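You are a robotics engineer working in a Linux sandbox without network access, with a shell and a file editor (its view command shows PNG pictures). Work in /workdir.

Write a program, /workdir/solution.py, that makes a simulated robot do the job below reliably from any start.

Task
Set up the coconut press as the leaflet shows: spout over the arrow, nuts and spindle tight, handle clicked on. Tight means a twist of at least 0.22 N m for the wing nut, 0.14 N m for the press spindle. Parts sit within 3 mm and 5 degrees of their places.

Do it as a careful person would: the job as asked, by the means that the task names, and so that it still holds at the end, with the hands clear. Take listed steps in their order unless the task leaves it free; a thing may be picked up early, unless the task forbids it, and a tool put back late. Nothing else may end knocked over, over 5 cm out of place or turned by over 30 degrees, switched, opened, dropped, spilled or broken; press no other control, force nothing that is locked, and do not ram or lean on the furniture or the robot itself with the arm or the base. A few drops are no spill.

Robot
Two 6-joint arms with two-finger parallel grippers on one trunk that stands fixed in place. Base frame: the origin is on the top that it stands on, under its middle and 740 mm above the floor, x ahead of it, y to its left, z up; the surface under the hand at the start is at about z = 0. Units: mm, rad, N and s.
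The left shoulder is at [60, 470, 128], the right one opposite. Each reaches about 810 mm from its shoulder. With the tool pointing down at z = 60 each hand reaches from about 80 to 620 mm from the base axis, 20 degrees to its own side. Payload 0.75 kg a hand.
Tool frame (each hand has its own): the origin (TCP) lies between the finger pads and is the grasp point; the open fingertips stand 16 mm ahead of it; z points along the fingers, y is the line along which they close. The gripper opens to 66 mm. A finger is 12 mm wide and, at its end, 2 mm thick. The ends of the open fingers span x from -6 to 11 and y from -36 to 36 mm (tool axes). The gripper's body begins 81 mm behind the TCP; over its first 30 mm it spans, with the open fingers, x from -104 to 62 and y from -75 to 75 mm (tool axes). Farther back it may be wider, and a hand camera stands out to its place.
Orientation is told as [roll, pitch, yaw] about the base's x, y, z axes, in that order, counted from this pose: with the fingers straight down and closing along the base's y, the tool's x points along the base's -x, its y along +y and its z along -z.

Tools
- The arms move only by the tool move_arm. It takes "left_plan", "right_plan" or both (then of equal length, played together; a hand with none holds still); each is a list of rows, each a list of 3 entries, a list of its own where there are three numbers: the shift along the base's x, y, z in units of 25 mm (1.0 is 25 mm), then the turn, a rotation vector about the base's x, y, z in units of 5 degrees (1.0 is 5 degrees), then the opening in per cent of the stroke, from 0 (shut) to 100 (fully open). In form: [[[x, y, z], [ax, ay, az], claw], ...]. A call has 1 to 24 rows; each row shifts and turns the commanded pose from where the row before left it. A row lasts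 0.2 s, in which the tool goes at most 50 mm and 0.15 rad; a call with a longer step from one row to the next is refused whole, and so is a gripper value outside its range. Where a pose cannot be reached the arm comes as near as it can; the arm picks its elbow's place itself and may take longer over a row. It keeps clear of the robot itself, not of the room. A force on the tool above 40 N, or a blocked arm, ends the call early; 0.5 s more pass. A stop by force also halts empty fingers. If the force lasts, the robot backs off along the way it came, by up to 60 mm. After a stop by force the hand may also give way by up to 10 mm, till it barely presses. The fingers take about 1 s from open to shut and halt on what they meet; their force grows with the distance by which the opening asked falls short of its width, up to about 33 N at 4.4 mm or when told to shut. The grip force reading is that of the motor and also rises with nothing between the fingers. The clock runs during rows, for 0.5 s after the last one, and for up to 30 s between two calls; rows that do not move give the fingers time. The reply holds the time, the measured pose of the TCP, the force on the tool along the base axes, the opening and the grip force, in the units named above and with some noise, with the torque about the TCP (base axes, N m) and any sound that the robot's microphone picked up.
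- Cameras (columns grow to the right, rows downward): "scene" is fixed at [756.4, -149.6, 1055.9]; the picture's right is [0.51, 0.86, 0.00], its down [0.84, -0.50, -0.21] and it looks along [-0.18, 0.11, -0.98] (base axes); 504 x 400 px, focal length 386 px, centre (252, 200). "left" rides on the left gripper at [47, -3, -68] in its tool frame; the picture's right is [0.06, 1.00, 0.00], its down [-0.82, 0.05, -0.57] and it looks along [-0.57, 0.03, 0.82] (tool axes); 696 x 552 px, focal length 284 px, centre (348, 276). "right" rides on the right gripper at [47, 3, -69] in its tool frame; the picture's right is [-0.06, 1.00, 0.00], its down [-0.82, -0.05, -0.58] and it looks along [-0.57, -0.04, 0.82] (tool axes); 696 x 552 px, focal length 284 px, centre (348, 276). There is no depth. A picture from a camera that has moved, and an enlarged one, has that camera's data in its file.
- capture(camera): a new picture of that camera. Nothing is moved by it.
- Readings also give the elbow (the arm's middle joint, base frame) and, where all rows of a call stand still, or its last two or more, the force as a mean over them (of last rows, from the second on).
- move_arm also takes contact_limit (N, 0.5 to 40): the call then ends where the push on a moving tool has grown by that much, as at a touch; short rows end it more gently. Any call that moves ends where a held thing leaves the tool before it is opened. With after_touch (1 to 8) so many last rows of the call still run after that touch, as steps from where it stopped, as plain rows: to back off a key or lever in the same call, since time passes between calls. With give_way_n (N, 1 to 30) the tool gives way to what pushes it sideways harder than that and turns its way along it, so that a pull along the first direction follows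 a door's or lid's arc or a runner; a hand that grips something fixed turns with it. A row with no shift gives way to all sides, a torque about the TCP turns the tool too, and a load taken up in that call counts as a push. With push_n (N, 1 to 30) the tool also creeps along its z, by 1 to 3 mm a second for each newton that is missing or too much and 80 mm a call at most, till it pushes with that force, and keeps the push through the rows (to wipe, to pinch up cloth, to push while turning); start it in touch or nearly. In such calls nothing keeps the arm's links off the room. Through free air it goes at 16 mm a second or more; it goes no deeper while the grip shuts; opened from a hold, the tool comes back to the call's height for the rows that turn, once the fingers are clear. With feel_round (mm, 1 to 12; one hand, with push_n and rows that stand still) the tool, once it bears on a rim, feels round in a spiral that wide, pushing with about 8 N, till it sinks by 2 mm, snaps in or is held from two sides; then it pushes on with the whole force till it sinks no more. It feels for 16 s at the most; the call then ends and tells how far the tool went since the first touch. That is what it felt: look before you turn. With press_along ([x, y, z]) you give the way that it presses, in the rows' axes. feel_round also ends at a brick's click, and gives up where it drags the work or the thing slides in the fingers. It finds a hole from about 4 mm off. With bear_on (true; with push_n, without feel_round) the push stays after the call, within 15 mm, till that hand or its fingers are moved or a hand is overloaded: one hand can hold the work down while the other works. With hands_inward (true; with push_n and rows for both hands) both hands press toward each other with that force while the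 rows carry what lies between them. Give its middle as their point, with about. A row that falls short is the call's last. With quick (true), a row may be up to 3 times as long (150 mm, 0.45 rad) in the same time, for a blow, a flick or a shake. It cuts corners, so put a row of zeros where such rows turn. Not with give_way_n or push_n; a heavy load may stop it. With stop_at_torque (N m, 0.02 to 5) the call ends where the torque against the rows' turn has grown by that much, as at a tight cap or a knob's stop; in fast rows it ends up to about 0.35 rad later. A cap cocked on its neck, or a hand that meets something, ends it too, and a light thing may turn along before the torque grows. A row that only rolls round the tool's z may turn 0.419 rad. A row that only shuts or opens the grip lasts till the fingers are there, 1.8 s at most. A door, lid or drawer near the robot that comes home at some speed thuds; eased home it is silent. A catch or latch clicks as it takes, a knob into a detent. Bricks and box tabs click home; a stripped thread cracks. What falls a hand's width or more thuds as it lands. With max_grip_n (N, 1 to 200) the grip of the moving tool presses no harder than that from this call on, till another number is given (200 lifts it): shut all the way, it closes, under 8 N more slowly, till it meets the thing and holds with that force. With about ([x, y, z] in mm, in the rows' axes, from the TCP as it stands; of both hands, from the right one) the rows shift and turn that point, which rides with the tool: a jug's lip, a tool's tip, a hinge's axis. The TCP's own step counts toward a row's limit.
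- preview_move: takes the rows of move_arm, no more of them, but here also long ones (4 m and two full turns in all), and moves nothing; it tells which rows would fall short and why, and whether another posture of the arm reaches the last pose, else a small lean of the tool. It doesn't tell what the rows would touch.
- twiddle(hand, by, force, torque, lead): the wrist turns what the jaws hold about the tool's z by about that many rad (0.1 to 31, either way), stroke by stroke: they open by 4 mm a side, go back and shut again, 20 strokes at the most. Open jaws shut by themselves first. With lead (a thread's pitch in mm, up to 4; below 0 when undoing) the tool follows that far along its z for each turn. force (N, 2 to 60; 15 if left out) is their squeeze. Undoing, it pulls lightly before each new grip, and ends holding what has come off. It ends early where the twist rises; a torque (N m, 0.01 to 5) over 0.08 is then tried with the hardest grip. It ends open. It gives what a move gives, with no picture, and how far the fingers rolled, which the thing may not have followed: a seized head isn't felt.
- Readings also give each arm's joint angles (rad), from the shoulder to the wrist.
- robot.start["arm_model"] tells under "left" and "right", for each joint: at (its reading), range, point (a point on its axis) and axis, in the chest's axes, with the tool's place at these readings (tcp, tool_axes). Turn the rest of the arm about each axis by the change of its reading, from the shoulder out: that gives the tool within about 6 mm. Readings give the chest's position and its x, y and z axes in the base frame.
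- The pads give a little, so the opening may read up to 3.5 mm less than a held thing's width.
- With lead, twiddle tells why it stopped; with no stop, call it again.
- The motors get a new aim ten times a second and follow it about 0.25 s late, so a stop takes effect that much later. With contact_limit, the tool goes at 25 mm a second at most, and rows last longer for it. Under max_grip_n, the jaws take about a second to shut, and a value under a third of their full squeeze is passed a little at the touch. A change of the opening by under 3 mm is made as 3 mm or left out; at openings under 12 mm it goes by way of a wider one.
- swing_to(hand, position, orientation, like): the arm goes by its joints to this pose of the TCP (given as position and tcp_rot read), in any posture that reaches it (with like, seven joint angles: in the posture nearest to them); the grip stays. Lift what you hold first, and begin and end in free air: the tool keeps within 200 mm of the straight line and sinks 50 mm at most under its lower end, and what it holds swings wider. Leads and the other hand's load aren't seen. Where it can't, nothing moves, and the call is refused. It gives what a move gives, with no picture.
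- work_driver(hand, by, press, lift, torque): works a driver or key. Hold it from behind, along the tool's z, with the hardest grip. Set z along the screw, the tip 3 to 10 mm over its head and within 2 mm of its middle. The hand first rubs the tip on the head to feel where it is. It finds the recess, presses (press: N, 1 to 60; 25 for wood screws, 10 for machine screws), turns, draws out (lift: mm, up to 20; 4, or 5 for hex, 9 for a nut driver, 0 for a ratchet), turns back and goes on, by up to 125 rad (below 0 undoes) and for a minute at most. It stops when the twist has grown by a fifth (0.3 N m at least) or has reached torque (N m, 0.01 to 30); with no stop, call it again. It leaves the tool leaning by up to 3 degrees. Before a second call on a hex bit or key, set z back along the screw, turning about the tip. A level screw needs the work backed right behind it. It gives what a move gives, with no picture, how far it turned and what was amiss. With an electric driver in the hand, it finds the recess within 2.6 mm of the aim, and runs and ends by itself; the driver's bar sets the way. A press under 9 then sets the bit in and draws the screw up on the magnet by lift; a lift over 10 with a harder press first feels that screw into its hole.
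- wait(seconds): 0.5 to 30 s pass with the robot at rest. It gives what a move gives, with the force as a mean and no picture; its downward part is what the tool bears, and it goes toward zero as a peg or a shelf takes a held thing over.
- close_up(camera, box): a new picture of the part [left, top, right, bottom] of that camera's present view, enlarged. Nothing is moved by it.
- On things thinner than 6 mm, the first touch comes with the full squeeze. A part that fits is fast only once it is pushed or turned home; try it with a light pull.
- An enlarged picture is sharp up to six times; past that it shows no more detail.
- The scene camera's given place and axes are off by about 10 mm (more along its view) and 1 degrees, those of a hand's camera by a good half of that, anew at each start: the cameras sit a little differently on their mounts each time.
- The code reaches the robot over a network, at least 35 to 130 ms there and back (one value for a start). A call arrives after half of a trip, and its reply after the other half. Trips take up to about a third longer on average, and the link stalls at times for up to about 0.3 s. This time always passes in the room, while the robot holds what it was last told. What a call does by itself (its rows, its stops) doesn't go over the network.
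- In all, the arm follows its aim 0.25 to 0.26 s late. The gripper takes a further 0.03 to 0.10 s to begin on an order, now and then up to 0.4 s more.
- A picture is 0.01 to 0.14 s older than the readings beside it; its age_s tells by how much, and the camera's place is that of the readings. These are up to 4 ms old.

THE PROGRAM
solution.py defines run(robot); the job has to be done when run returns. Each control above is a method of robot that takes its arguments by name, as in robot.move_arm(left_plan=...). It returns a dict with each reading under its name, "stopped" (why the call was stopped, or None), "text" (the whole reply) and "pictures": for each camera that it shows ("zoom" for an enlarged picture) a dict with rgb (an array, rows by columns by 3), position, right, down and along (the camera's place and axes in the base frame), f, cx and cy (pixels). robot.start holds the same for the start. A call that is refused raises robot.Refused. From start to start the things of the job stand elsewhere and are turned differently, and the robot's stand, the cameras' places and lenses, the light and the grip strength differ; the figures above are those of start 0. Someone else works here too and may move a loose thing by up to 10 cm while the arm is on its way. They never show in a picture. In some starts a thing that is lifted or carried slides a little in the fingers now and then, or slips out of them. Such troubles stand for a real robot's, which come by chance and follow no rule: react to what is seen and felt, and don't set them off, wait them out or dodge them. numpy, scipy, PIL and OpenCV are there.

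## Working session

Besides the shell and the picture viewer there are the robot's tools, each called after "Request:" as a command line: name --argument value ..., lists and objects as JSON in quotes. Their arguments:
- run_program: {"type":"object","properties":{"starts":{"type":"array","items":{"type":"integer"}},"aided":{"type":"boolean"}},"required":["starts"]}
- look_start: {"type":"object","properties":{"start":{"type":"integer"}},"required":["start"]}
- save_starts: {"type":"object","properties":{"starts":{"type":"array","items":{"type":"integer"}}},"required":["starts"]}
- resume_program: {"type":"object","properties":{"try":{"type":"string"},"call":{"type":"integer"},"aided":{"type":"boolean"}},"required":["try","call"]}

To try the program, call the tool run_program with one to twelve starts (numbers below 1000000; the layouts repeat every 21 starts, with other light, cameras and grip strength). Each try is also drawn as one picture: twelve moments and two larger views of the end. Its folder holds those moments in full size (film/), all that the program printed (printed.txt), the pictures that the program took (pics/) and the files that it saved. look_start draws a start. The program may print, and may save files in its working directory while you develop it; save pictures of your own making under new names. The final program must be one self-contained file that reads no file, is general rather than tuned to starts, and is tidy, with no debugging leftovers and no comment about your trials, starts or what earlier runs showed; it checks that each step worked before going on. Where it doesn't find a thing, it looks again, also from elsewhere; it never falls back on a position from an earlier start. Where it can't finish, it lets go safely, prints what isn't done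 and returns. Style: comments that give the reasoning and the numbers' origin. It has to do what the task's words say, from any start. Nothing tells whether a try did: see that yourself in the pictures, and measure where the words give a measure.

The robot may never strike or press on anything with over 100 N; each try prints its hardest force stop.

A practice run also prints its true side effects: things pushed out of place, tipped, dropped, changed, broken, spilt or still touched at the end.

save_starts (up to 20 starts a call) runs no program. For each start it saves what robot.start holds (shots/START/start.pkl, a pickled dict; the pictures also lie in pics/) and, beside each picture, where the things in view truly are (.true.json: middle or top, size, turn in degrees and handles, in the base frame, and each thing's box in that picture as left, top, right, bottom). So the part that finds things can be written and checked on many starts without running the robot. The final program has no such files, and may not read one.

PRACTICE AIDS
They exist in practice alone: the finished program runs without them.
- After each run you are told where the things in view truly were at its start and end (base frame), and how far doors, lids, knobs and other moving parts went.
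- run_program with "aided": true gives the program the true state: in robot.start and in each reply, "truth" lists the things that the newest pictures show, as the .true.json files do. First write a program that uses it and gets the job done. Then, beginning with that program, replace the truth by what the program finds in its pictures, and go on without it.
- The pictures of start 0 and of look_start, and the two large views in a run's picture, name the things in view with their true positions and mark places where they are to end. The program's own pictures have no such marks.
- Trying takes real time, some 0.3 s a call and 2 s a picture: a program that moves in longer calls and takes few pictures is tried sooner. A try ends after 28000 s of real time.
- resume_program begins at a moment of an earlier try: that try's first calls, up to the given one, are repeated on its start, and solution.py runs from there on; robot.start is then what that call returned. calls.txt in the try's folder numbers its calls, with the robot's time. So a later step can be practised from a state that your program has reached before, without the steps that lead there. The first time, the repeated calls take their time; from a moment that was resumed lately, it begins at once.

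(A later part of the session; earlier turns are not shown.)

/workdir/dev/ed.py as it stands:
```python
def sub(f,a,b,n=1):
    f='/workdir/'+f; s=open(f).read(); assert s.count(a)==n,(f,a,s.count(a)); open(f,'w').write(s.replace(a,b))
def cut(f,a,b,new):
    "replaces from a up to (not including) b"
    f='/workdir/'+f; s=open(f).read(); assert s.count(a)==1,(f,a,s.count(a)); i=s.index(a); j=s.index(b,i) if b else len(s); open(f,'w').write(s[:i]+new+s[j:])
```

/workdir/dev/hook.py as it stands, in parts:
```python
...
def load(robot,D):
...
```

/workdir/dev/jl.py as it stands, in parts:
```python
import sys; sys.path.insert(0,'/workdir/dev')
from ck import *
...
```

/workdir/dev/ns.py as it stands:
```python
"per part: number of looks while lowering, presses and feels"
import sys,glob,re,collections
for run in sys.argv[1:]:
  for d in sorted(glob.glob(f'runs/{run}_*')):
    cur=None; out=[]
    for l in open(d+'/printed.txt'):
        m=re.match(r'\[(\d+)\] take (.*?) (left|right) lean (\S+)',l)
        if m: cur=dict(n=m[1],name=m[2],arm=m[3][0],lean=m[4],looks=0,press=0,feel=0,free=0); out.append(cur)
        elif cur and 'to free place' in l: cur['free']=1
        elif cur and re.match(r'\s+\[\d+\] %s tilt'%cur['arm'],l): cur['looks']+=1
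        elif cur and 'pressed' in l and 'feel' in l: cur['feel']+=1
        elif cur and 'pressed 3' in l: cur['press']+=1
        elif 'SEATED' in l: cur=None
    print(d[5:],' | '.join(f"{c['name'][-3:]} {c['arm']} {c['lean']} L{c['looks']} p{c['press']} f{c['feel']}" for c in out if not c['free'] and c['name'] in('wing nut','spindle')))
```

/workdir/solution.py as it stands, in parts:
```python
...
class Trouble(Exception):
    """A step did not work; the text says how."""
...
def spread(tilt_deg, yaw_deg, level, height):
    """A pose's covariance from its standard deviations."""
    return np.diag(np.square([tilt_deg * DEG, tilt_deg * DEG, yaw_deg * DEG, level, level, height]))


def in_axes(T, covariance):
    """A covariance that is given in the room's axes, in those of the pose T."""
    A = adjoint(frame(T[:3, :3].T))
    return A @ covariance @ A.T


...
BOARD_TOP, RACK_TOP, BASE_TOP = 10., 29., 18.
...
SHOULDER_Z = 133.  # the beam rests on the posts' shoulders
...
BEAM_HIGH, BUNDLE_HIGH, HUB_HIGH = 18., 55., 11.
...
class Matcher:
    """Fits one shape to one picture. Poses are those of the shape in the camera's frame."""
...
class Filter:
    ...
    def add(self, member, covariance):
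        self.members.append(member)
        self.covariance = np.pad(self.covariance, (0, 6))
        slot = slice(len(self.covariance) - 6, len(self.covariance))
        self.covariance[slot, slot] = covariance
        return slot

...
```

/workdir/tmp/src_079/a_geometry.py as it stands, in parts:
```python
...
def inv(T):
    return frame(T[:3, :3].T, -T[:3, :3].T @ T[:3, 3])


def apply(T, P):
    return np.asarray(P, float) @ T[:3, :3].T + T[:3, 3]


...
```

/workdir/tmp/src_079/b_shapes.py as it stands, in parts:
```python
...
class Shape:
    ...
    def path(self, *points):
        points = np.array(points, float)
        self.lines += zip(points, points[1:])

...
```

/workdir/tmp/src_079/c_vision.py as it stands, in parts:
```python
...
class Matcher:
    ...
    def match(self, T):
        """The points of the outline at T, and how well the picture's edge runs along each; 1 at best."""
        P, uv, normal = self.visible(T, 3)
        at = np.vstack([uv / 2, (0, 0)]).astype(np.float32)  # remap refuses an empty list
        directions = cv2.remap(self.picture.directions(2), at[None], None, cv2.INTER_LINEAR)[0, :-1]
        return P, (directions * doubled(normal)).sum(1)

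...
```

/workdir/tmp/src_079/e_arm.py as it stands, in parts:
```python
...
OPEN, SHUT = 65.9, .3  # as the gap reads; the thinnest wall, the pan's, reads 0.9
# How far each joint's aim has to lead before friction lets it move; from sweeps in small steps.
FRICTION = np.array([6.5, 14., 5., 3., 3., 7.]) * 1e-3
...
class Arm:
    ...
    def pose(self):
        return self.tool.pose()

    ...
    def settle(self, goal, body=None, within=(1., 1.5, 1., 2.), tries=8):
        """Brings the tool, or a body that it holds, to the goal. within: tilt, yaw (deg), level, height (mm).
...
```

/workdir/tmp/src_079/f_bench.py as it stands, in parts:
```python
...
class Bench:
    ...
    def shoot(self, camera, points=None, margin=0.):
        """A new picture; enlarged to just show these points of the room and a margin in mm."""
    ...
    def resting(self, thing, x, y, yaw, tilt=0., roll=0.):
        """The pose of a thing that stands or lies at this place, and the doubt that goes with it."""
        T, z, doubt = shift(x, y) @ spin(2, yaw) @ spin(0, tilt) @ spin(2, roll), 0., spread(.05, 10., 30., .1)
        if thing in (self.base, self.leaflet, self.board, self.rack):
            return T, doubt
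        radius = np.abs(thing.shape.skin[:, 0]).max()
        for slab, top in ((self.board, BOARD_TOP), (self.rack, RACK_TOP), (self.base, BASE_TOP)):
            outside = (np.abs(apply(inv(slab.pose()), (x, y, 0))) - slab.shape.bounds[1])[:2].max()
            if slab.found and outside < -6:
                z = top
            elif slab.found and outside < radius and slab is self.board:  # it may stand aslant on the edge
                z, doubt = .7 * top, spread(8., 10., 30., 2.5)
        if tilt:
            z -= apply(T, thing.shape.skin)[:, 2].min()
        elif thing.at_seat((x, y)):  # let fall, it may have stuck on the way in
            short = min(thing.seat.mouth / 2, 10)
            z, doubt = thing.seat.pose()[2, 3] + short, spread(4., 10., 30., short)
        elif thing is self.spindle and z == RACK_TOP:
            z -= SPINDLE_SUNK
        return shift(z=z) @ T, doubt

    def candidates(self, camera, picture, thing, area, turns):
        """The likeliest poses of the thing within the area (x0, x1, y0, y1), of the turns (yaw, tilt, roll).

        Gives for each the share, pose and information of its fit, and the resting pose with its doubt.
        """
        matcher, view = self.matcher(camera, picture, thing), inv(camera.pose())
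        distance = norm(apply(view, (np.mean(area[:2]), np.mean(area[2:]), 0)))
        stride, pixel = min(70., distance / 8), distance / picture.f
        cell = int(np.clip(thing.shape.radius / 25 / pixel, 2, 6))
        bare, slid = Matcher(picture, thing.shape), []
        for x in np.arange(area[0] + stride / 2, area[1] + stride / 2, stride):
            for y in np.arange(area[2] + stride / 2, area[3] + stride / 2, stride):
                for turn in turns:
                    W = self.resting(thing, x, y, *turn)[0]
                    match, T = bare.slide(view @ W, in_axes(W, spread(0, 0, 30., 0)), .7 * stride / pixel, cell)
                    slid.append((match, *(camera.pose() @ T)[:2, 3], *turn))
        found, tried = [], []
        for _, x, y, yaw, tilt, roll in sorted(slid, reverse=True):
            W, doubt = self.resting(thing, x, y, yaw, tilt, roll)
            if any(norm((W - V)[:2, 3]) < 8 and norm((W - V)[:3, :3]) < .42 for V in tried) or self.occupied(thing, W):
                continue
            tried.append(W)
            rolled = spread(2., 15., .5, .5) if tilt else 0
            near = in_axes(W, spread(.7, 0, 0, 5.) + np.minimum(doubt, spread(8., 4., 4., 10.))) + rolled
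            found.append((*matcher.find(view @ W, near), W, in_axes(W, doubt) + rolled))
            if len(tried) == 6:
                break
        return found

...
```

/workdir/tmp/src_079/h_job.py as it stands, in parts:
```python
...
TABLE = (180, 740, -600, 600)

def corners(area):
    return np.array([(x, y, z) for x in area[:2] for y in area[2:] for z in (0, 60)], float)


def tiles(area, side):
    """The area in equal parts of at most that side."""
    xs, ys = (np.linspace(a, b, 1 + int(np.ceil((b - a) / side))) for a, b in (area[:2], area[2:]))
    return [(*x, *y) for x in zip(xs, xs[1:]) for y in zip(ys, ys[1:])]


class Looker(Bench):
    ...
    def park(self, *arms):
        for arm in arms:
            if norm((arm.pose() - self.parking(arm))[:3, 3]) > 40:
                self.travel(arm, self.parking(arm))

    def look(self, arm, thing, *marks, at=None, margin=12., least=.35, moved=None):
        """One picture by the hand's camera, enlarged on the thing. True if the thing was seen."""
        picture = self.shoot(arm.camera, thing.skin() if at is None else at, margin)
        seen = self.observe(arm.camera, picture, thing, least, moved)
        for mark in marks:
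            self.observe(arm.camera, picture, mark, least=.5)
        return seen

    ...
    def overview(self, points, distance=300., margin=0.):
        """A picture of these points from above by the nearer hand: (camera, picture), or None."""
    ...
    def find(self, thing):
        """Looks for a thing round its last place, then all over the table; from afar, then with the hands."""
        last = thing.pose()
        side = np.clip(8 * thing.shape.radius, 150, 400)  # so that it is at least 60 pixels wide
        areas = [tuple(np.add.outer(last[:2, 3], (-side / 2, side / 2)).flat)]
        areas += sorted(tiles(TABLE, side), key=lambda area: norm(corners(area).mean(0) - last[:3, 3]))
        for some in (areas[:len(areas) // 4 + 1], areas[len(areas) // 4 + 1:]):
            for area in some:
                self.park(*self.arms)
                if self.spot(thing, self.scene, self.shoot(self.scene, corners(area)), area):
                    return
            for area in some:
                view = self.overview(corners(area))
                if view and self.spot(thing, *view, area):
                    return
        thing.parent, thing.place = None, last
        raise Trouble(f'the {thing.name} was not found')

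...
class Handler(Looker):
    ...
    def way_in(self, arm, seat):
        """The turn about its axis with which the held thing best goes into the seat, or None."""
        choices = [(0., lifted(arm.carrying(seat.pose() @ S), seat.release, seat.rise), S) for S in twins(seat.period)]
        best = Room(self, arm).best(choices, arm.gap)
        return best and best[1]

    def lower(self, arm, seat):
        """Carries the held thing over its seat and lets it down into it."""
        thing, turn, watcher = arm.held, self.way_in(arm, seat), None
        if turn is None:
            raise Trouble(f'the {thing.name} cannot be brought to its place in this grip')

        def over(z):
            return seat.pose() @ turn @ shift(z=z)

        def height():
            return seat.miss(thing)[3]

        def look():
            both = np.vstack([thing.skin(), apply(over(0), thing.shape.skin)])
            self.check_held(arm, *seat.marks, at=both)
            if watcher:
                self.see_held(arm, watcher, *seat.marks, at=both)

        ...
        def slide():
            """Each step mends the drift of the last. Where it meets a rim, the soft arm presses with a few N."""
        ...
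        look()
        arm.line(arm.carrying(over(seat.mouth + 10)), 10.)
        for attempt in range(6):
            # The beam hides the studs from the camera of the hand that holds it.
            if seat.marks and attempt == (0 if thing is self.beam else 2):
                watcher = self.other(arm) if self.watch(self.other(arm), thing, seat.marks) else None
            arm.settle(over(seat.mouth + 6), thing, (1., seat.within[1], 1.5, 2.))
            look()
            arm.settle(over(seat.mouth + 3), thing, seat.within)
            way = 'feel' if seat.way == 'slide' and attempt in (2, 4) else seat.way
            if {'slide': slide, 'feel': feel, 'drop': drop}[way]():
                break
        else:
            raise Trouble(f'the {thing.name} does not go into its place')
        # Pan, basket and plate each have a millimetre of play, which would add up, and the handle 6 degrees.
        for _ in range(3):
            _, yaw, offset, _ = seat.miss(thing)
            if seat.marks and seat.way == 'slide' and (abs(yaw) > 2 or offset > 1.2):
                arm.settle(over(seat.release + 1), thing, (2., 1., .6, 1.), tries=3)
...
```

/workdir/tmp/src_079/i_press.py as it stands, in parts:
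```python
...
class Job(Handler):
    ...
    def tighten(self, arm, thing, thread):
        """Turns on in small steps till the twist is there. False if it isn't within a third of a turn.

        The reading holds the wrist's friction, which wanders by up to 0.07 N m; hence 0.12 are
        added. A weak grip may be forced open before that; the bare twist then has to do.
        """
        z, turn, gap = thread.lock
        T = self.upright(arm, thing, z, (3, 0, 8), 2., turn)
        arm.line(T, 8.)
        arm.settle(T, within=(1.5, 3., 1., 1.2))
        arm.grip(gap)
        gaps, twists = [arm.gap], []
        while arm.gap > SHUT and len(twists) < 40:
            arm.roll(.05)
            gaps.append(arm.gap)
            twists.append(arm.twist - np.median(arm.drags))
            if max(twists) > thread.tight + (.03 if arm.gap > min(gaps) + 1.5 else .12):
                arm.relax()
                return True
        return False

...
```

View /workdir/tmp/m.png

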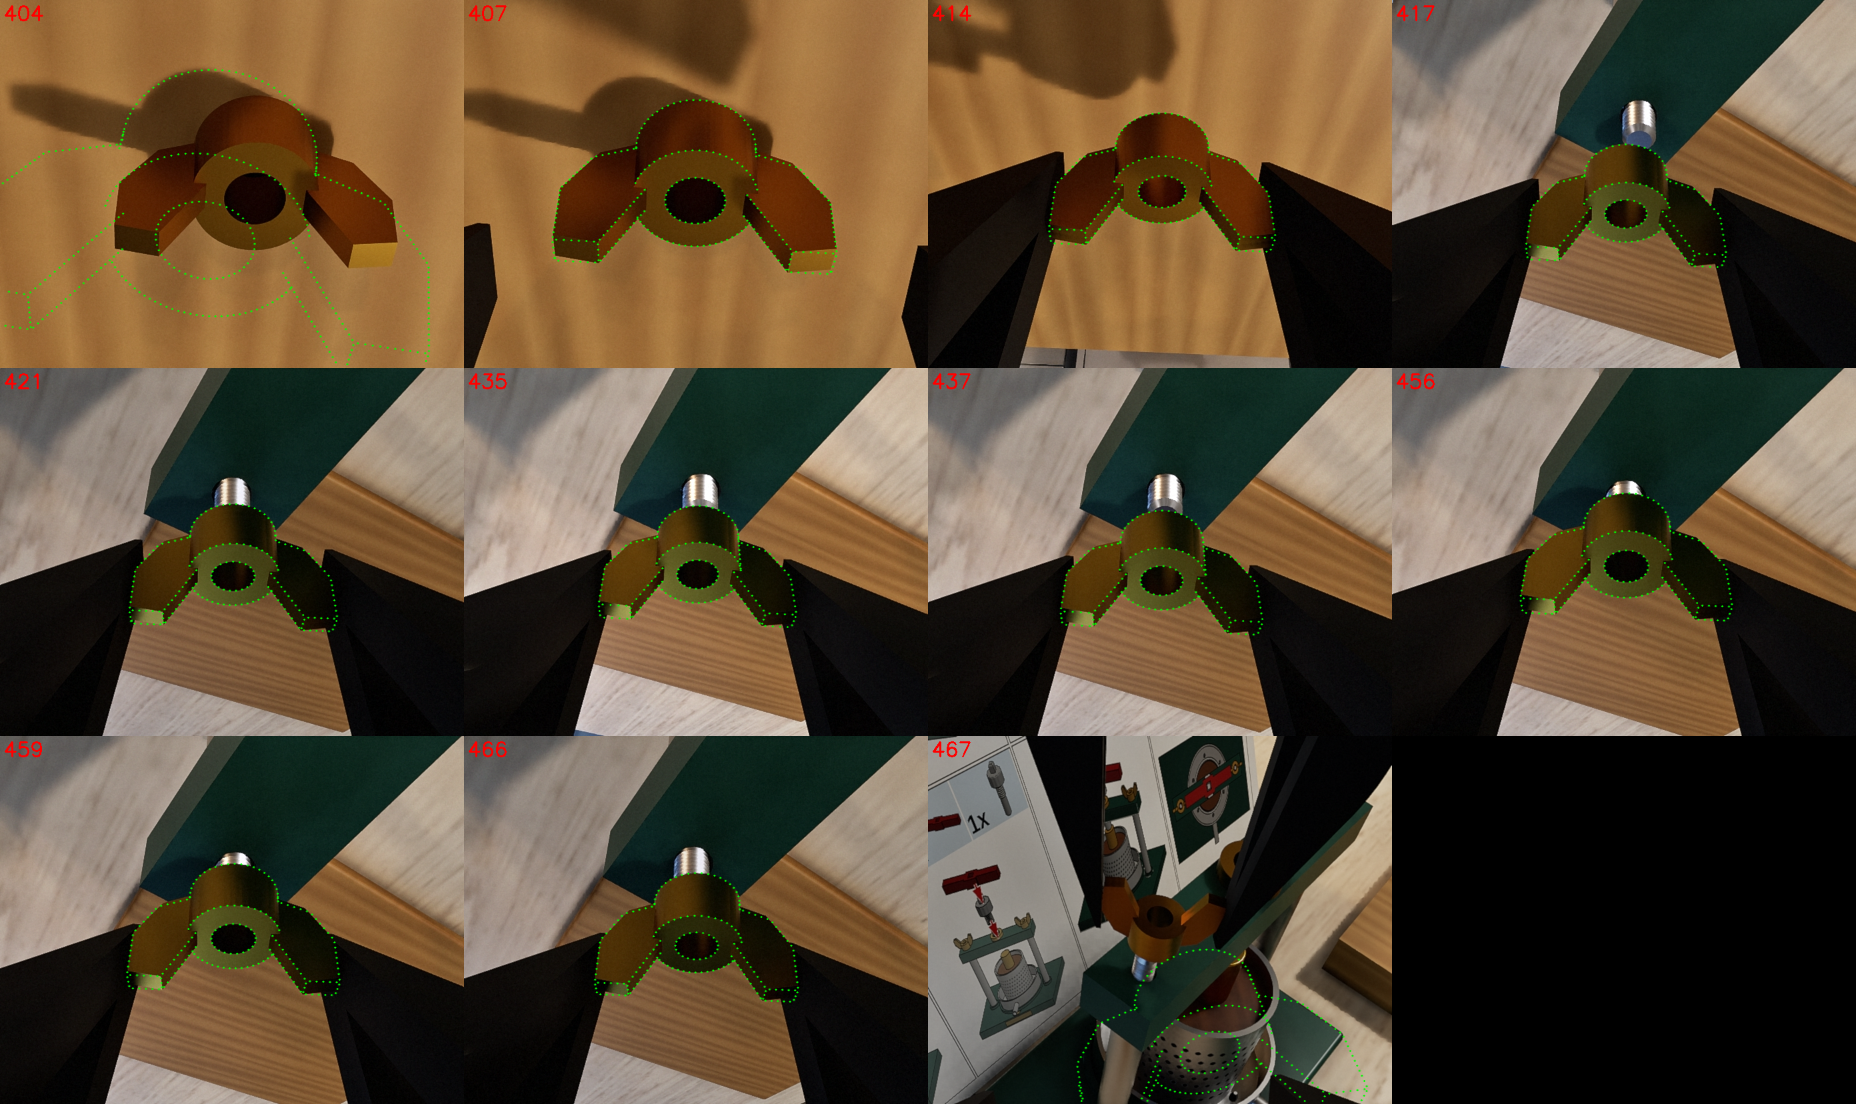

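```bash
cd /workdir && cat > dev/cr.py <<'E'
"creep of held things between the looks of a lowering"
import glob,json,sys,os,re,pickle
exec(open('/workdir/src/a_geometry.py').read())
np.set_printoptions(precision=1,suppress=True,linewidth=200)
IDX={'pan':[4],'basket':[5],'plate':[6],'bundle':[7],'beam':[8],'handle':[9],'spindle':[10],'wing nut':[11,12]}
for run in sys.argv[1:]:
  for d in sorted(glob.glob(f'runs/{run}_*')):
    cur=None; out=[]
    for l in open(d+'/printed.txt'):
        m=re.match(r'\[(\d+)\] take (.*?) (left|right) lean (\S+)',l)
        if m: cur=dict(name=m[2],arm=m[3][0],looks=[],feel=[]); out.append(cur)
        elif cur and (m:=re.match(r'\s+\[(\d+)\] %s tilt'%cur['arm'],l)): cur['looks'].append(int(m[1]))
        elif cur and 'feel' in l: cur['feel'].append(len(cur['looks']))
        elif 'SEATED' in l: cur=None
    for c in out:
        if len(c['looks'])<5: continue
        P=[]
        for n in c['looks']:
            f=f'{d}/p{n:04d}.pkl'
            if not os.path.exists(f): continue
            p=pickle.load(open(f,'rb')); A=p['arms'][c['arm']=='r'][0]
            P.append(min((inv(A)@p['things'][k][2] for k in IDX[c['name']]),key=lambda T:norm(T[:3,3])))
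        if P: print(d[5:],c['name'],c['feel'],' '.join('%.1f'%norm(apply(T@inv(P[0]),(3,0,10))-(3,0,10)) for T in P[1:]),apply(P[-1]@inv(P[0]),(3,0,10))-(3,0,10))
E
python dev/cr.py 060 062 066 067 069 070 071 078 | sort -k2,2; df -h /workdir | tail -1
```

```text
060_start43 basket [] 0.1 0.2 0.3 0.3 [-0.2 -0.   0.2]
062_start53 basket [] 0.4 0.4 0.5 0.5 [-0.1 -0.1  0.5]
062_start55 basket [] 0.0 0.2 0.2 0.2 [-0.1 -0.1  0.2]
066_start57 basket [] 0.1 0.1 0.3 0.3 [-0.3 -0.1  0.1]
067_start78 basket [] 0.1 0.1 0.3 0.3 [-0.3 -0.   0. ]
069_start87 basket [] 0.1 0.1 0.1 0.1 0.1 [-0.  -0.1  0. ]
071_start1014 basket [] 0.1 0.1 0.1 0.1 [ 0.  -0.   0.1]
078_start215 basket [] 0.1 0.1 0.2 0.2 0.2 0.2 [-0.  -0.   0.2]
060_start35 bundle [] 0.1 0.1 0.3 0.4 0.3 [ 0.3 -0.   0. ]
060_start38 bundle [] 0.1 0.2 0.3 0.3 [0.3 0.1 0. ]
060_start39 bundle [] 0.1 0.1 0.2 0.3 [-0.1  0.1 -0.3]
060_start40 bundle [] 0.2 0.4 0.4 0.5 0.3 [ 0.1 -0.3 -0. ]
062_start48 bundle [] 0.2 0.4 0.4 0.5 [ 0.2 -0.3 -0.2]
062_start49 bundle [] 0.2 0.2 0.3 0.6 0.7 [-0.4 -0.2 -0.6]
062_start53 bundle [] 0.2 0.2 0.2 0.2 [ 0.1  0.  -0.2]
066_start56 bundle [] 1.1 2.4 2.9 3.2 3.2 [-0.8 -0.8  3. ]
066_start57 bundle [] 0.3 0.3 0.3 0.4 0.4 [ 0.  -0.4 -0. ]
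066_start59 bundle [] 0.2 0.3 0.3 0.4 [ 0.3 -0.3 -0. ]
066_start60 bundle [] 0.2 1.5 2.0 3.0 [-0.3  0.2  3. ]
066_start63 bundle [] 0.2 0.3 0.4 0.5 0.6 [-0.5 -0.1  0.2]
066_start66 bundle [] 2.1 3.0 3.4 3.6 [1.4 0.1 3.3]
067_start78 bundle [] 0.2 0.2 0.2 0.3 [-0.1 -0.2 -0.2]
067_start87 bundle [] 0.1 0.1 0.3 0.4 [0.4 0.1 0.3]
069_start74 bundle [] 0.6 0.9 1.1 1.2 [ 0.2  0.  -1.1]
069_start76 bundle [] 0.2 0.2 0.3 0.3 [-0.1  0.3  0. ]
069_start85 bundle [] 0.2 0.4 0.3 1.7 1.9 [ 1.8  0.1 -0.6]
069_start87 bundle [] 0.1 0.2 0.3 0.4 [ 0.2  0.2 -0.2]
070_start1001 bundle [] 0.0 0.1 0.3 0.5 [-0.3 -0.3  0.2]
070_start1005 bundle [] 0.2 0.8 1.0 1.1 1.1 [-0.1 -0.1  1.1]
070_start1006 bundle [] 0.1 0.2 0.3 0.2 0.3 [ 0.2 -0.1 -0.2]
070_start1008 bundle [] 0.2 0.4 1.3 1.0 [0.1 0.  1. ]
070_start1010 bundle [] 0.6 0.6 0.9 0.7 0.6 [-0.1 -0.2 -0.6]
070_start1013 bundle [] 0.3 0.5 4.5 4.7 [0.3 0.6 4.6]
071_start1015 bundle [] 0.5 1.1 0.6 0.5 0.8 [-0.5  0.1  0.7]
071_start1016 bundle [] 4.6 4.6 4.8 4.9 [4. 0. 3.]
071_start1021 bundle [] 0.1 0.2 0.3 0.3 0.6 [-0.1  0.2 -0.5]
071_start1032 bundle [] 0.2 0.6 0.8 1.3 1.6 [-0.9  0.2 -1.4]
071_start1044 bundle [] 0.2 0.2 0.3 0.3 0.4 [ 0.1 -0.2 -0.4]
078_start206 bundle [] 0.2 0.4 0.6 0.6 [ 0.4 -0.4 -0.2]
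078_start211 bundle [] 0.1 0.1 0.5 1.0 [-0.8  0.1  0.7]
078_start212 bundle [] 0.1 0.1 0.2 0.3 [-0.2 -0.1 -0.3]
078_start219 bundle [] 0.1 0.2 0.2 0.1 0.1 [ 0.1 -0.  -0.1]
060_start35 handle [] 0.1 0.1 0.1 0.1 0.1 [ 0.1 -0.  -0.1]
067_start70 handle [] 0.1 0.2 0.2 0.2 [-0.1 -0.   0.2]
071_start1002 handle [] 0.2 0.3 0.3 0.3 0.3 [-0.1  0.1  0.3]
071_start1015 handle [] 0.1 0.1 0.1 0.1 0.1 0.1 0.0 [ 0. -0. -0.]
071_start1016 handle [] 0.2 0.3 0.2 0.3 [-0.2 -0.   0.3]
071_start1017 handle [] 0.1 0.1 0.1 0.1 0.3 0.5 [ 0.2  0.  -0.4]
078_start217 handle [] 0.5 0.5 0.6 0.6 0.6 [ 0.4 -0.1 -0.4]
060_start39 pan [] 0.3 0.6 0.7 0.8 [ 0.1  0.2 -0.8]
062_start51 pan [] 0.2 0.2 0.2 0.3 0.3 1.3 [ 1.2  0.3 -0.2]
066_start60 pan [] 3.4 3.1 4.9 5.5 5.7 [-4.   3.7  1.6]
069_start74 pan [] 0.1 0.2 0.3 0.3 [ 0.3 -0.1 -0.1]
070_start1001 pan [] 0.5 0.7 1.0 1.1 1.3 [-0.3  0.6 -1.1]
062_start55 plate [] 0.4 0.4 0.4 0.4 0.4 [0.4 0.1 0.1]
067_start70 plate [] 0.1 0.1 0.6 0.9 [-0.6 -0.1  0.7]
070_start1003 plate [] 0.1 0.1 0.2 0.1 0.1 0.1 [-0.   0.  -0.1]
070_start1012 plate [] 1.5 1.6 1.7 1.7 [0.9 0.2 1.5]
078_start212 plate [] 0.3 0.4 0.5 0.5 [-0.2 -0.3  0.3]
062_start55 spindle [] 0.1 0.1 0.1 0.1 0.1 [ 0.1  0.1 -0.1]
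078_start206 spindle [] 0.1 0.1 0.1 0.1 [ 0.1  0.  -0.1]
078_start212 spindle [] 1.0 1.2 1.2 1.2 1.4 [ 0.5 -0.1  1.4]
060_start39 wing nut [] 0.1 0.1 0.9 0.9 0.9 [-0.8  0.1  0.5]
062_start49 wing nut [] 0.1 0.1 0.1 0.1 [-0.   0.   0.1]
066_start56 wing nut [] 0.1 0.0 0.3 0.3 0.4 0.6 [ 0.5 -0.   0.3]
066_start57 wing nut [] 0.1 0.1 1.3 1.5 1.6 [-1.6  0.  -0.1]
066_start66 wing nut [] 1.4 1.7 2.5 2.7 3.9 [ 1.9 -0.   3.4]
069_start87 wing nut [] 0.1 0.1 0.8 1.0 1.1 [0.4 0.  1. ]
070_start1001 wing nut [] 0.1 0.1 1.9 2.3 2.5 [-0.3  0.   2.5]
070_start1005 wing nut [] 0.0 0.1 1.6 1.8 2.1 2.3 [ 1.8  0.1 -1.5]
071_start1002 wing nut [] 2.6 3.0 3.3 3.4 3.4 [1.7 0.  2.9]
078_start214 wing nut [7] 0.0 0.1 0.4 0.4 0.3 1.4 1.9 [-0.5 -0.   1.8]
/dev/vda        252G   24G   58G  29% /
```

```bash
cd /workdir && for d in runs/0{43,60,62,66,67,69,70,71,78}_*; do awk -v d=$d '/^\[[0-9]+\] take/{t=$0; n=0} /\] [lr] tilt/{n++} /Mishap/{print d, "|", substr(t,1,45), "| looks", n, "|", substr($0,1,110)} /   found/{print "      ", substr($0,1,120)}' $d/printed.txt; done | cut -c6-
```

```text
043_start22 | [241] take plate right lean 15/0 at [ 525.4 - | looks 0 | Mishap: the plate is not where it was.
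     found [ 603.6 -306.8   10. ]  err [-2.4  0.2 -0. ] yaw 0.0 tilt 0.0/0
043_start25 | [779] take handle left lean 15/0 at [482.  29 | looks 4 | Mishap: the wing nut is not where it was put.
043_start25 | [779] take handle left lean 15/0 at [482.  29 | looks 4 | Mishap: the wing nut is not where it was put.
043_start25 | [779] take handle left lean 15/0 at [482.  29 | looks 4 | Mishap: the wing nut has left its place.
043_start25 | [779] take handle left lean 15/0 at [482.  29 | looks 4 | Mishap: the wing nut has left its place.
043_start25 | [779] take handle left lean 15/0 at [482.  29 | looks 4 | Mishap: the wing nut is not where it was put.
043_start27 | [620] take spindle left lean 20/0 at [504.2 3 | looks 0 | Mishap: the left arm was stopped in row 8 (left hand): the held thing left the tool; the commanded pose is now
     found [504.2 399.5   5. ]  err [ 6.2  1.5 -0. ] yaw 0.2 tilt 0.0/0
043_start27 | [831] take handle left lean 20/0 at [484.8 28 | looks 0 | Mishap: the left arm was stopped in row 6 (left hand): the held thing left the tool; the commanded pose is now
     found [472.7 293.2  29. ]  err [5.7 1.2 0. ] yaw -0.1 tilt 0.0/0
043_start30 | [276] take beam left lean 35/0 at [651.8 314. | looks 0 | Mishap: the beam is not where it was.
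     found [618.7 372.3  29. ]  err [ 5.7 -6.7  0. ] yaw -0.6 tilt 0.0/0
043_start32 | [837] take handle left lean 15/0 at [459.7 28 | looks 0 | Mishap: the handle is not where it was.
     found [452.6 364.   29. ]  err [-0.4  1.  -0. ] yaw -0.2 tilt 0.0/0
060_start35 | [237] take plate right lean 25/0 at [ 632.2 - | looks 0 | Mishap: the plate is not where it was.
     found [ 636.6 -296.2   10. ]  err [1.6 0.8 0. ] yaw 0.0 tilt 0.0/0
060_start37 | [203] take bundle right lean 25/0 at [ 459.2  | looks 0 | Mishap: the right arm was stopped in row 1 (right hand): the held thing left the tool; the commanded pose is n
     found [ 458.5 -190.8   10. ]  err [-0.5 -2.8 -0.5] yaw 0.0 tilt 0.0/0
060_start37 | [227] take bundle right lean 25/0 at [ 458.5  | looks 0 | Mishap: the bundle is not where it was.
     found [ 452.7 -247.8   10. ]  err [-0.3 -2.8 -0.5] yaw 0.0 tilt 0.0/0
060_start38 | [278] take plate right lean 35/0 at [ 618.  - | looks 0 | Mishap: the plate is not where it was.
     found [ 593.7 -292.5   10. ]  err [ 0.7 -7.5  0. ] yaw 0.0 tilt 0.0/0
060_start42 | [84] take pan right lean 10/0 at [ 593.3 -183 | looks 0 | Mishap: the right arm was stopped in row 11 (right hand): the held thing left the tool; the commanded pose is 
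     found [ 522.1 -218.8   10. ]  err [-4.9  0.6 -0. ] yaw 0.2 tilt 0.0/0
060_start43 | [175] take bundle right lean 25/0 at [ 644. - | looks 0 | Mishap: the bundle is not where it was.
     found [ 640.  -212.9   10. ]  err [-1.  -4.9 -0.5] yaw 0.0 tilt 0.0/0
062_start48 | [364] take wing nut left lean 25/0 at [577.3  | looks 3 | Mishap: the fingers missed the wing nut.
062_start48 | [364] take wing nut left lean 25/0 at [577.3  | looks 3 | Mishap: the wing nut is not where it was put.
     found [ 257.7 -100.5   13.4]  err [ -26.5 -121.9  -20.4] yaw -73.5 tilt 121.7/34
062_start48 | [364] take wing nut left lean 25/0 at [577.3  | looks 3 | Mishap: the fallen wing nut is out of reach.
062_start48 | [364] take wing nut left lean 25/0 at [577.3  | looks 3 | Mishap: the fallen wing nut is out of reach.
062_start48 | [364] take wing nut left lean 25/0 at [577.3  | looks 3 | Mishap: the fallen wing nut is out of reach.
062_start50 | [82] take pan right lean 10/0 at [ 635.8 -194 | looks 0 | Mishap: the pan is not where it was.
     found [ 576.4 -185.1   10. ]  err [ 1.3 -1.4  0. ] yaw -0.2 tilt 0.0/0
062_start51 | [145] take basket right lean 20/0 at [ 518.   | looks 0 | Mishap: the basket is not where it was.
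     found [ 534.2 -264.3   10. ]  err [ 0.2 -7.3  0. ] yaw 0.0 tilt 0.0/0
062_start52 | [155] take basket right lean 25/0 at [ 367.6  | looks 0 | Mishap: the basket is not where it was.
     found [ 272.6 -366.6   -0. ]  err [-1.4 -3.6 -0. ] yaw 0.0 tilt 0.0/0
062_start55 | [84] take pan right lean 30/0 at [ 641.6 -152 | looks 0 | Mishap: the right arm was stopped in row 5 (right hand): the held thing left the tool; the commanded pose is n
     found [ 635.  -152.8   10. ]  err [-7.5 -4.8 -0. ] yaw 0.1 tilt 0.0/0
066_start56 | [151] take bundle right lean 25/0 at [ 503.5  | looks 6 | Mishap: the bundle does not lie in the basket.
     found [361.3  27.6  26.2]  err [1.4 1.8 3.2] yaw 0.0 tilt 11.5/0
066_start56 | [718] take handle left lean 15/0 at [449.7 28 | looks 0 | Mishap: the handle is not where it was.
     found [537.9 273.4  29. ]  err [ 1.9  0.4 -0. ] yaw 0.4 tilt 0.0/0
066_start60 | [84] take pan right lean 10/10 at [ 550.3 -14 | looks 0 | Mishap: the pan cannot be brought to its place in this grip.
066_start60 | [173] take basket right lean 20/0 at [ 467.8  | looks 0 | Mishap: the right arm was stopped in row 10 (right hand): the held thing left the tool; the commanded pose is 
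     found [ 469.6 -244.    10. ]  err [-1.4  2.  -0. ] yaw 0.0 tilt 0.0/0
066_start60 | [233] take bundle right lean 25/0 at [ 343.7  | looks 0 | Mishap: the right arm was stopped in row 6 (right hand): the held thing left the tool; the commanded pose is n
     found [ 340.7 -306.7    0. ]  err [-2.3  0.3 -0.5] yaw 0.0 tilt 0.0/0
066_start60 | [259] take bundle right lean 20/0 at [ 340.7  | looks 0 | Mishap: the right arm was stopped in row 6 (right hand): the held thing left the tool; the commanded pose is n
     found [ 333.8 -309.     0. ]  err [-2.2  0.  -0.5] yaw 0.0 tilt 0.0/0
066_start61 | [744] take handle left lean 15/0 at [478.4 27 | looks 0 | Mishap: the handle is not where it was.
     found [541.2 257.8  29. ]  err [ 5.2 -1.2 -0. ] yaw 0.1 tilt 0.0/0
     found [ 399.5 -359.3    6.5]  err [-3.6 -4.4 -1.1] yaw 0.0 tilt 10.8/14
067_start69 | [281] take plate right lean 35/0 at [ 609.7 - | looks 0 | Mishap: the right arm was stopped in row 9 (right hand): the held thing left the tool; the commanded pose is n
     found [ 577.3 -280.6   10. ]  err [-2.7 -3.6 -0. ] yaw 0.0 tilt 0.0/0
067_start69 | [307] take plate right lean 30/0 at [ 577.3 - | looks 0 | Mishap: the right arm was stopped in row 1 (right hand): the held thing left the tool; the commanded pose is n
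     found [ 576.  -283.1   10. ]  err [-2.  -3.1 -0. ] yaw 0.0 tilt 0.0/0
067_start70 | [129] take basket right lean 20/0 at [ 473.8  | looks 0 | Mishap: the right arm was stopped in row 5 (right hand): the held thing left the tool; the commanded pose is n
     found [ 465.4 -244.7   10. ]  err [-5.6  1.3 -0. ] yaw 0.0 tilt 0.0/0
067_start73 | [227] take plate right lean 30/0 at [ 625.1 - | looks 0 | Mishap: the plate is not where it was.
     found [ 586.9 -250.7   10. ]  err [2.9 0.3 0. ] yaw 0.0 tilt 0.0/0
067_start73 | [286] take beam left lean 25/4 at [654.5 338. | looks 0 | Mishap: the left arm was stopped in row 5 (left hand): the held thing left the tool; the commanded pose is now
     found [642.6 341.6  29. ]  err [ 0.6  0.6 -0. ] yaw 0.3 tilt 0.0/0
067_start87 | [819] take handle left lean 35/0 at [471.  18 | looks 3 | Mishap: the pan has left its place.
067_start87 | [819] take handle left lean 35/0 at [471.  18 | looks 3 | Mishap: the pan has left its place.
067_start87 | [819] take handle left lean 35/0 at [471.  18 | looks 3 | Mishap: the pan has left its place.
067_start87 | [819] take handle left lean 35/0 at [471.  18 | looks 3 | Mishap: the pan has left its place.
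067_start87 | [819] take handle left lean 35/0 at [471.  18 | looks 3 | Mishap: the pan has left its place.
069_start72 | [123] take basket right lean 20/0 at [ 519.   | looks 0 | Mishap: the basket is not where it was.
     found [ 539.4 -282.6   10. ]  err [ 1.4 -1.6 -0. ] yaw 0.0 tilt 0.0/0
069_start72 | [138] take basket right lean 30/0 at [ 539.4  | looks 0 | Mishap: the right arm was stopped in row 10 (right hand): the held thing left the tool; the commanded pose is 
     found [ 584.3 -212.6   10. ]  err [ 1.3 -1.6 -0. ] yaw 0.0 tilt 0.0/0
069_start74 | [87] take pan right lean 0/0 at [ 604.7 -177. | looks 0 | Mishap: the pan is not where it was.
     found [ 536.2 -208.4   10. ]  err [-0.2 -2.1  0. ] yaw 0.2 tilt 0.0/0
069_start75 | [296] take wing nut left lean 25/0 at [573.6  | looks 0 | Mishap: the wing nut is not where it was.
     found [528.9 260.2  29. ]  err [-0.1 -1.8  0. ] yaw 0.2 tilt 0.0/0
069_start76 | [487] take wing nut left lean 5/0 at [579.9 2 | looks 0 | Mishap: the wing nut is not where it was.
     found [528.9 341.7  29. ]  err [ 2.9 -6.3  0. ] yaw -0.1 tilt 0.0/0
     found [467.8 290.1  29. ]  err [-5.2  0.1 -0. ] yaw -0.2 tilt 0.0/0
069_start79 | [203] take bundle right lean 25/0 at [ 458.   | looks 4 | Mishap: the bundle does not lie in the basket.
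     found [352.5  24.3  24.8]  err [-7.6 -3.6  2.3] yaw 0.0 tilt 2.4/0
069_start79 | [203] take bundle right lean 25/0 at [ 458.   | looks 4 | Mishap: the bundle is out of reach.
     found [351.   25.9  23.8]  err [-7.9 -1.2  1.3] yaw 0.0 tilt 1.8/0
069_start79 | [203] take bundle right lean 25/0 at [ 458.   | looks 4 | Mishap: the bundle is out of reach.
     found [352.9  25.1  22.8]  err [-5.3 -1.9  0.3] yaw 0.0 tilt 2.6/0
070_start1002 |  | looks  | Mishap: the pan is out of reach.
     found [ 631.8 -159.6   10. ]  err [-5.6 -3.1  0. ] yaw -0.5 tilt 0.0/0
070_start1002 |  | looks  | Mishap: the pan is out of reach.
     found [ 632.  -159.3   10. ]  err [-5.4 -2.8  0. ] yaw -0.5 tilt 0.0/0
070_start1002 |  | looks  | Mishap: the pan is out of reach.
     found [ 632.1 -159.1   10. ]  err [-5.3 -2.6  0. ] yaw -0.4 tilt 0.0/0
070_start1002 |  | looks  | Mishap: the pan is out of reach.
     found [ 632.2 -158.9   10. ]  err [-5.2 -2.4  0. ] yaw -0.4 tilt 0.0/0
070_start1002 |  | looks  | Mishap: the pan is out of reach.
070_start1004 | [158] take bundle right lean 25/0 at [ 639.1  | looks 0 | Mishap: the bundle is not where it was.
     found [ 514.7 -340.8   10. ]  err [ 4.7 -2.8 -0.5] yaw 0.0 tilt 0.0/0
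070_start1005 | [125] take basket right lean 20/0 at [ 461.1  | looks 0 | Mishap: the basket is not where it was.
     found [ 497.4 -259.3   10. ]  err [-7.6 -1.3 -0. ] yaw 0.0 tilt 0.0/0
070_start1012 | [770] take handle left lean 20/0 at [478.9 29 | looks 0 | Mishap: the handle is not where it was.
     found [566.4 298.2  29. ]  err [ 1.4 -5.8 -0. ] yaw -0.2 tilt 0.0/0
070_start1013 | [85] take pan right lean 30/-5 at [ 636.2 -16 | looks 0 | Mishap: the right arm was stopped in row 16 (right hand): the held thing left the tool; the commanded pose is 
     found [ 612.4 -141.3   10. ]  err [ 1.5 -4.1 -0. ] yaw 0.4 tilt 0.0/0
071_start1002 | [308] take beam left lean 30/0 at [639.4 321. | looks 0 | Mishap: the left arm was stopped in row 5 (left hand): the held thing left the tool; the commanded pose is now
     found [626.6 324.8  29. ]  err [-4.4 -1.2  0. ] yaw 0.4 tilt 0.0/0
071_start1014 | [84] take pan right lean 10/0 at [ 615.9 -202 | looks 0 | Mishap: the pan is not where it was.
     found [ 544.2 -222.6   10. ]  err [ 7.2 -6.6  0. ] yaw -1.1 tilt 0.0/0
071_start1018 | [114] take pan left lean 0/10 at [521.7   1.7 | looks 0 | Mishap: the left arm was stopped in row 9 (left hand): the held thing left the tool; the commanded pose is now
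     found [502.4  62.2  -0. ]  err [ 2.9 -1.8 -0. ] yaw 0.4 tilt 0.0/0
071_start1018 | [182] take basket right lean 20/0 at [ 368.4  | looks 0 | Mishap: the right arm was stopped in row 5 (right hand): the held thing left the tool; the commanded pose is n
     found [ 314.2 -334.2    0. ]  err [ 3.2 -1.2  0. ] yaw 0.0 tilt 0.0/0
071_start1019 | [113] take pan left lean 10/10 at [501.5  -1. | looks 3 | Mishap: the pan does not sit right.
071_start1019 | [258] take bundle left lean 45/0 at [642.3  3 | looks 0 | Mishap: the left arm was stopped in row 6 (left hand): the held thing left the tool; the commanded pose is now
     found [638.4  38.7   0. ]  err [ 3.4  0.7 -0.5] yaw 0.0 tilt 0.0/0
071_start1019 | [359] take plate right lean 30/0 at [ 602.1 - | looks 0 | Mishap: the right arm was stopped in row 7 (right hand): the held thing left the tool; the commanded pose is n
     found [ 591.4 -295.4   10. ]  err [ 5.4 -0.4 -0. ] yaw 0.0 tilt 0.0/0
071_start1044 | [349] take beam left lean 30/0 at [642.9 320. | looks 0 | Mishap: the beam is not where it was.
     found [652.8 373.5  29. ]  err [-1.2 -2.5 -0. ] yaw -0.6 tilt 0.0/0
078_start206 | [271] take plate right lean 35/0 at [ 620.8 - | looks 0 | Mishap: the plate is not where it was.
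     found [ 619.1 -262.6   10. ]  err [ 3.1 -5.6  0. ] yaw 0.0 tilt 0.0/0
078_start212 | [347] take beam left lean 30/4 at [633.4 256. | looks 0 | Mishap: the left arm was stopped in row 8 (left hand): the held thing left the tool; the commanded pose is now
     found [611.9 265.5  29. ]  err [ 2.9 -3.5  0. ] yaw -0.3 tilt 0.0/0
078_start212 | [827] take handle left lean 15/0 at [452.6 23 | looks 0 | Mishap: the handle is not where it was.
     found [416.9 271.7  29. ]  err [ 2.9 -3.3 -0. ] yaw -0.6 tilt 0.0/0
078_start219 | [149] take bundle right lean 25/0 at [ 560.1  | looks 0 | Mishap: the right arm was stopped in row 6 (right hand): the held thing left the tool; the commanded pose is n
     found [ 558.1 -148.4   10. ]  err [-2.9  2.6 -0.5] yaw 0.0 tilt 0.0/0
078_start219 | [304] take beam left lean 35/0 at [643.7 323. | looks 0 | Mishap: the beam is not where it was.
     found [624.8 388.6  29. ]  err [-2.2  2.6 -0. ] yaw -0.1 tilt 0.0/0
```

```bash
cd /workdir && cat > tmp/e.py <<'E'
import sys; sys.path.insert(0,'/workdir/dev')
from ed import *
sub('src/f_bench.py',"""        for slab, top in ((self.board, BOARD_TOP), (self.rack, RACK_TOP), (self.base, BASE_TOP)):
""","""        slabs = [(self.board, BOARD_TOP), (self.rack, RACK_TOP), (self.base, BASE_TOP)]
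        if thing in self.nuts and self.beam.parent is self.base:  # one that misses its stud may land on the beam
            slabs.append((self.beam, SHOULDER_Z + BEAM_HIGH))
        for slab, top in slabs:
""")
sub('src/f_bench.py',"""        bare, slid = Matcher(picture, thing.shape), []
        for x in np.arange(area[0] + stride / 2, area[1] + stride / 2, stride):
            for y in np.arange(area[2] + stride / 2, area[3] + stride / 2, stride):
                for turn in turns:
                    W = self.resting(thing, x, y, *turn)[0]
                    match, T = bare.slide(view @ W, in_axes(W, spread(0, 0, 30., 0)), .7 * stride / pixel, cell)
                    slid.append((match, *(camera.pose() @ T)[:2, 3], *turn))
""","""        spots = list(itertools.product(np.arange(*area[:2], stride), np.arange(*area[2:], stride)) )
        spots = [np.add(spot, stride / 2) for spot in spots]
        if thing.seat:  # the grid may miss the seat and the beam's two arms, which are narrow and high up
            spots += [thing.seat.pose()[:2, 3], *apply(self.base.pose(), [(-40, 0, 0), (40, 0, 0)])[:, :2]]
        bare, slid = Matcher(picture, thing.shape), []
        for spot, turn in itertools.product(spots, turns):
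            W = self.resting(thing, *spot, *turn)[0]
            match, T = bare.slide(view @ W, in_axes(W, spread(0, 0, 30., 0)), .7 * stride / pixel, cell)
            slid.append((match, *(camera.pose() @ T)[:2, 3], *turn))
""".replace("""        spots = list(itertools.product(np.arange(*area[:2], stride), np.arange(*area[2:], stride)) )
        spots = [np.add(spot, stride / 2) for spot in spots]
""","""        spots = list(itertools.product(*(np.arange(*span, stride) + stride / 2 for span in (area[:2], area[2:]))))
"""))
sub('src/h_job.py',"""def corners(area):
    return np.array([(x, y, z) for x in area[:2] for y in area[2:] for z in (0, 60)], float)
""","""def corners(area, top=60):
    return np.array([(x, y, z) for x in area[:2] for y in area[2:] for z in (0, top)], float)
""")
cut('src/h_job.py',"        areas = [tuple(np.add.outer(last[:2, 3]","        thing.parent, thing.place = None, last","""        near = tuple(np.add.outer(last[:2, 3], (-side / 2, side / 2)).flat)
        rest = sorted(tiles(TABLE, side), key=lambda area: norm(corners(area).mean(0) - last[:3, 3]))
        areas = [(near, corners(near, max(last[2, 3], 60))), *((area, corners(area)) for area in rest)]
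        for some in (areas[:len(areas) // 4 + 1], areas[len(areas) // 4 + 1:]):
            for area, points in some:
                self.park(*self.arms)
                if self.spot(thing, self.scene, self.shoot(self.scene, points), area):
                    return
            for area, points in some:
                view = self.overview(points)
                if view and self.spot(thing, *view, area):
                    return
""")
sub('src/h_job.py',"""        thing, turn, watcher = arm.held, self.way_in(arm, seat), None
""","""        thing, turn, watcher = arm.held, self.way_in(arm, seat), None
        pinched = apply(inv(thing.place), PADS)
""")
sub('src/h_job.py',"""            look()
            arm.settle(over(seat.mouth + 3), thing, seat.within)
""","""            look()
            # A nut hangs by two narrow edges, 6 mm from the pads' rims, and each miss makes it creep.
            if attempt and thing in self.nuts and norm(apply(thing.place, pinched) - PADS) > 3:
                raise Trouble('the wing nut has crept in the fingers')
            arm.settle(over(seat.mouth + 3), thing, seat.within)
""")
sub('src/e_arm.py',"""# How far each joint's aim has to lead""","""PADS = (3, 0, 8)  # the middle of the pads' front half, in the tool frame
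# How far each joint's aim has to lead""")
sub('src/i_press.py',"z, (3, 0, 8), 2., turn)","z, PADS, 2., turn)")
E
python tmp/e.py; ./build.sh; diff -r src tmp/src_079 | head -80; cp tmp/solution_079.py solution.py
ls runs/078_start214/ck_*; grep "5beam" runs/078_start214/printed.txt
```

```text
2242 solution.py
diff -r src/e_arm.py tmp/src_079/e_arm.py
4d3
< PADS = (3, 0, 8)  # the middle of the pads' front half, in the tool frame
diff -r src/f_bench.py tmp/src_079/f_bench.py
101,104c101
<         slabs = [(self.board, BOARD_TOP), (self.rack, RACK_TOP), (self.base, BASE_TOP)]
<         if thing in self.nuts and self.beam.parent is self.base:  # one that misses its stud may land on the beam
<             slabs.append((self.beam, SHOULDER_Z + BEAM_HIGH))
<         for slab, top in slabs:
---
>         for slab, top in ((self.board, BOARD_TOP), (self.rack, RACK_TOP), (self.base, BASE_TOP)):
128,130d124
<         spots = list(itertools.product(*(np.arange(*span, stride) + stride / 2 for span in (area[:2], area[2:]))))
<         if thing.seat:  # the grid may miss the seat and the beam's two arms, which are narrow and high up
<             spots += [thing.seat.pose()[:2, 3], *apply(self.base.pose(), [(-40, 0, 0), (40, 0, 0)])[:, :2]]
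132,135c126,131
<         for spot, turn in itertools.product(spots, turns):
<             W = self.resting(thing, *spot, *turn)[0]
<             match, T = bare.slide(view @ W, in_axes(W, spread(0, 0, 30., 0)), .7 * stride / pixel, cell)
<             slid.append((match, *(camera.pose() @ T)[:2, 3], *turn))
---
>         for x in np.arange(area[0] + stride / 2, area[1] + stride / 2, stride):
>             for y in np.arange(area[2] + stride / 2, area[3] + stride / 2, stride):
>                 for turn in turns:
>                     W = self.resting(thing, x, y, *turn)[0]
>                     match, T = bare.slide(view @ W, in_axes(W, spread(0, 0, 30., 0)), .7 * stride / pixel, cell)
>                     slid.append((match, *(camera.pose() @ T)[:2, 3], *turn))
diff -r src/h_job.py tmp/src_079/h_job.py
10,11c10,11
< def corners(area, top=60):
<     return np.array([(x, y, z) for x in area[:2] for y in area[2:] for z in (0, top)], float)
---
> def corners(area):
>     return np.array([(x, y, z) for x in area[:2] for y in area[2:] for z in (0, 60)], float)
119,121c119,120
<         near = tuple(np.add.outer(last[:2, 3], (-side / 2, side / 2)).flat)
<         rest = sorted(tiles(TABLE, side), key=lambda area: norm(corners(area).mean(0) - last[:3, 3]))
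<         areas = [(near, corners(near, max(last[2, 3], 60))), *((area, corners(area)) for area in rest)]
---
>         areas = [tuple(np.add.outer(last[:2, 3], (-side / 2, side / 2)).flat)]
>         areas += sorted(tiles(TABLE, side), key=lambda area: norm(corners(area).mean(0) - last[:3, 3]))
123c122
<             for area, points in some:
---
>             for area in some:
125c124
<                 if self.spot(thing, self.scene, self.shoot(self.scene, points), area):
---
>                 if self.spot(thing, self.scene, self.shoot(self.scene, corners(area)), area):
127,128c126,127
<             for area, points in some:
<                 view = self.overview(points)
---
>             for area in some:
>                 view = self.overview(corners(area))
266d264
<         pinched = apply(inv(thing.place), PADS)
334,336d331
<             # A nut hangs by two narrow edges, 6 mm from the pads' rims, and each miss makes it creep.
<             if attempt and thing in self.nuts and norm(apply(thing.place, pinched) - PADS) > 3:
<                 raise Trouble('the wing nut has crept in the fingers')
diff -r src/i_press.py tmp/src_079/i_press.py
200c200
<         T = self.upright(arm, thing, z, PADS, 2., turn)
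---
>         T = self.upright(arm, thing, z, (3, 0, 8), 2., turn)
runs/078_start214/ck_0prep.pkl
runs/078_start214/ck_1pan.pkl
runs/078_start214/ck_2basket.pkl
runs/078_start214/ck_3bundle.pkl
runs/078_start214/ck_4plate.pkl
runs/078_start214/ck_5beam.pkl
runs/078_start214/ck_6nut.pkl
runs/078_start214/ck_7nut.pkl
runs/078_start214/ck_8spindle.pkl
runs/078_start214/ck_9handle.pkl
== 5beam done at call 298, sim 496s real 778s
```

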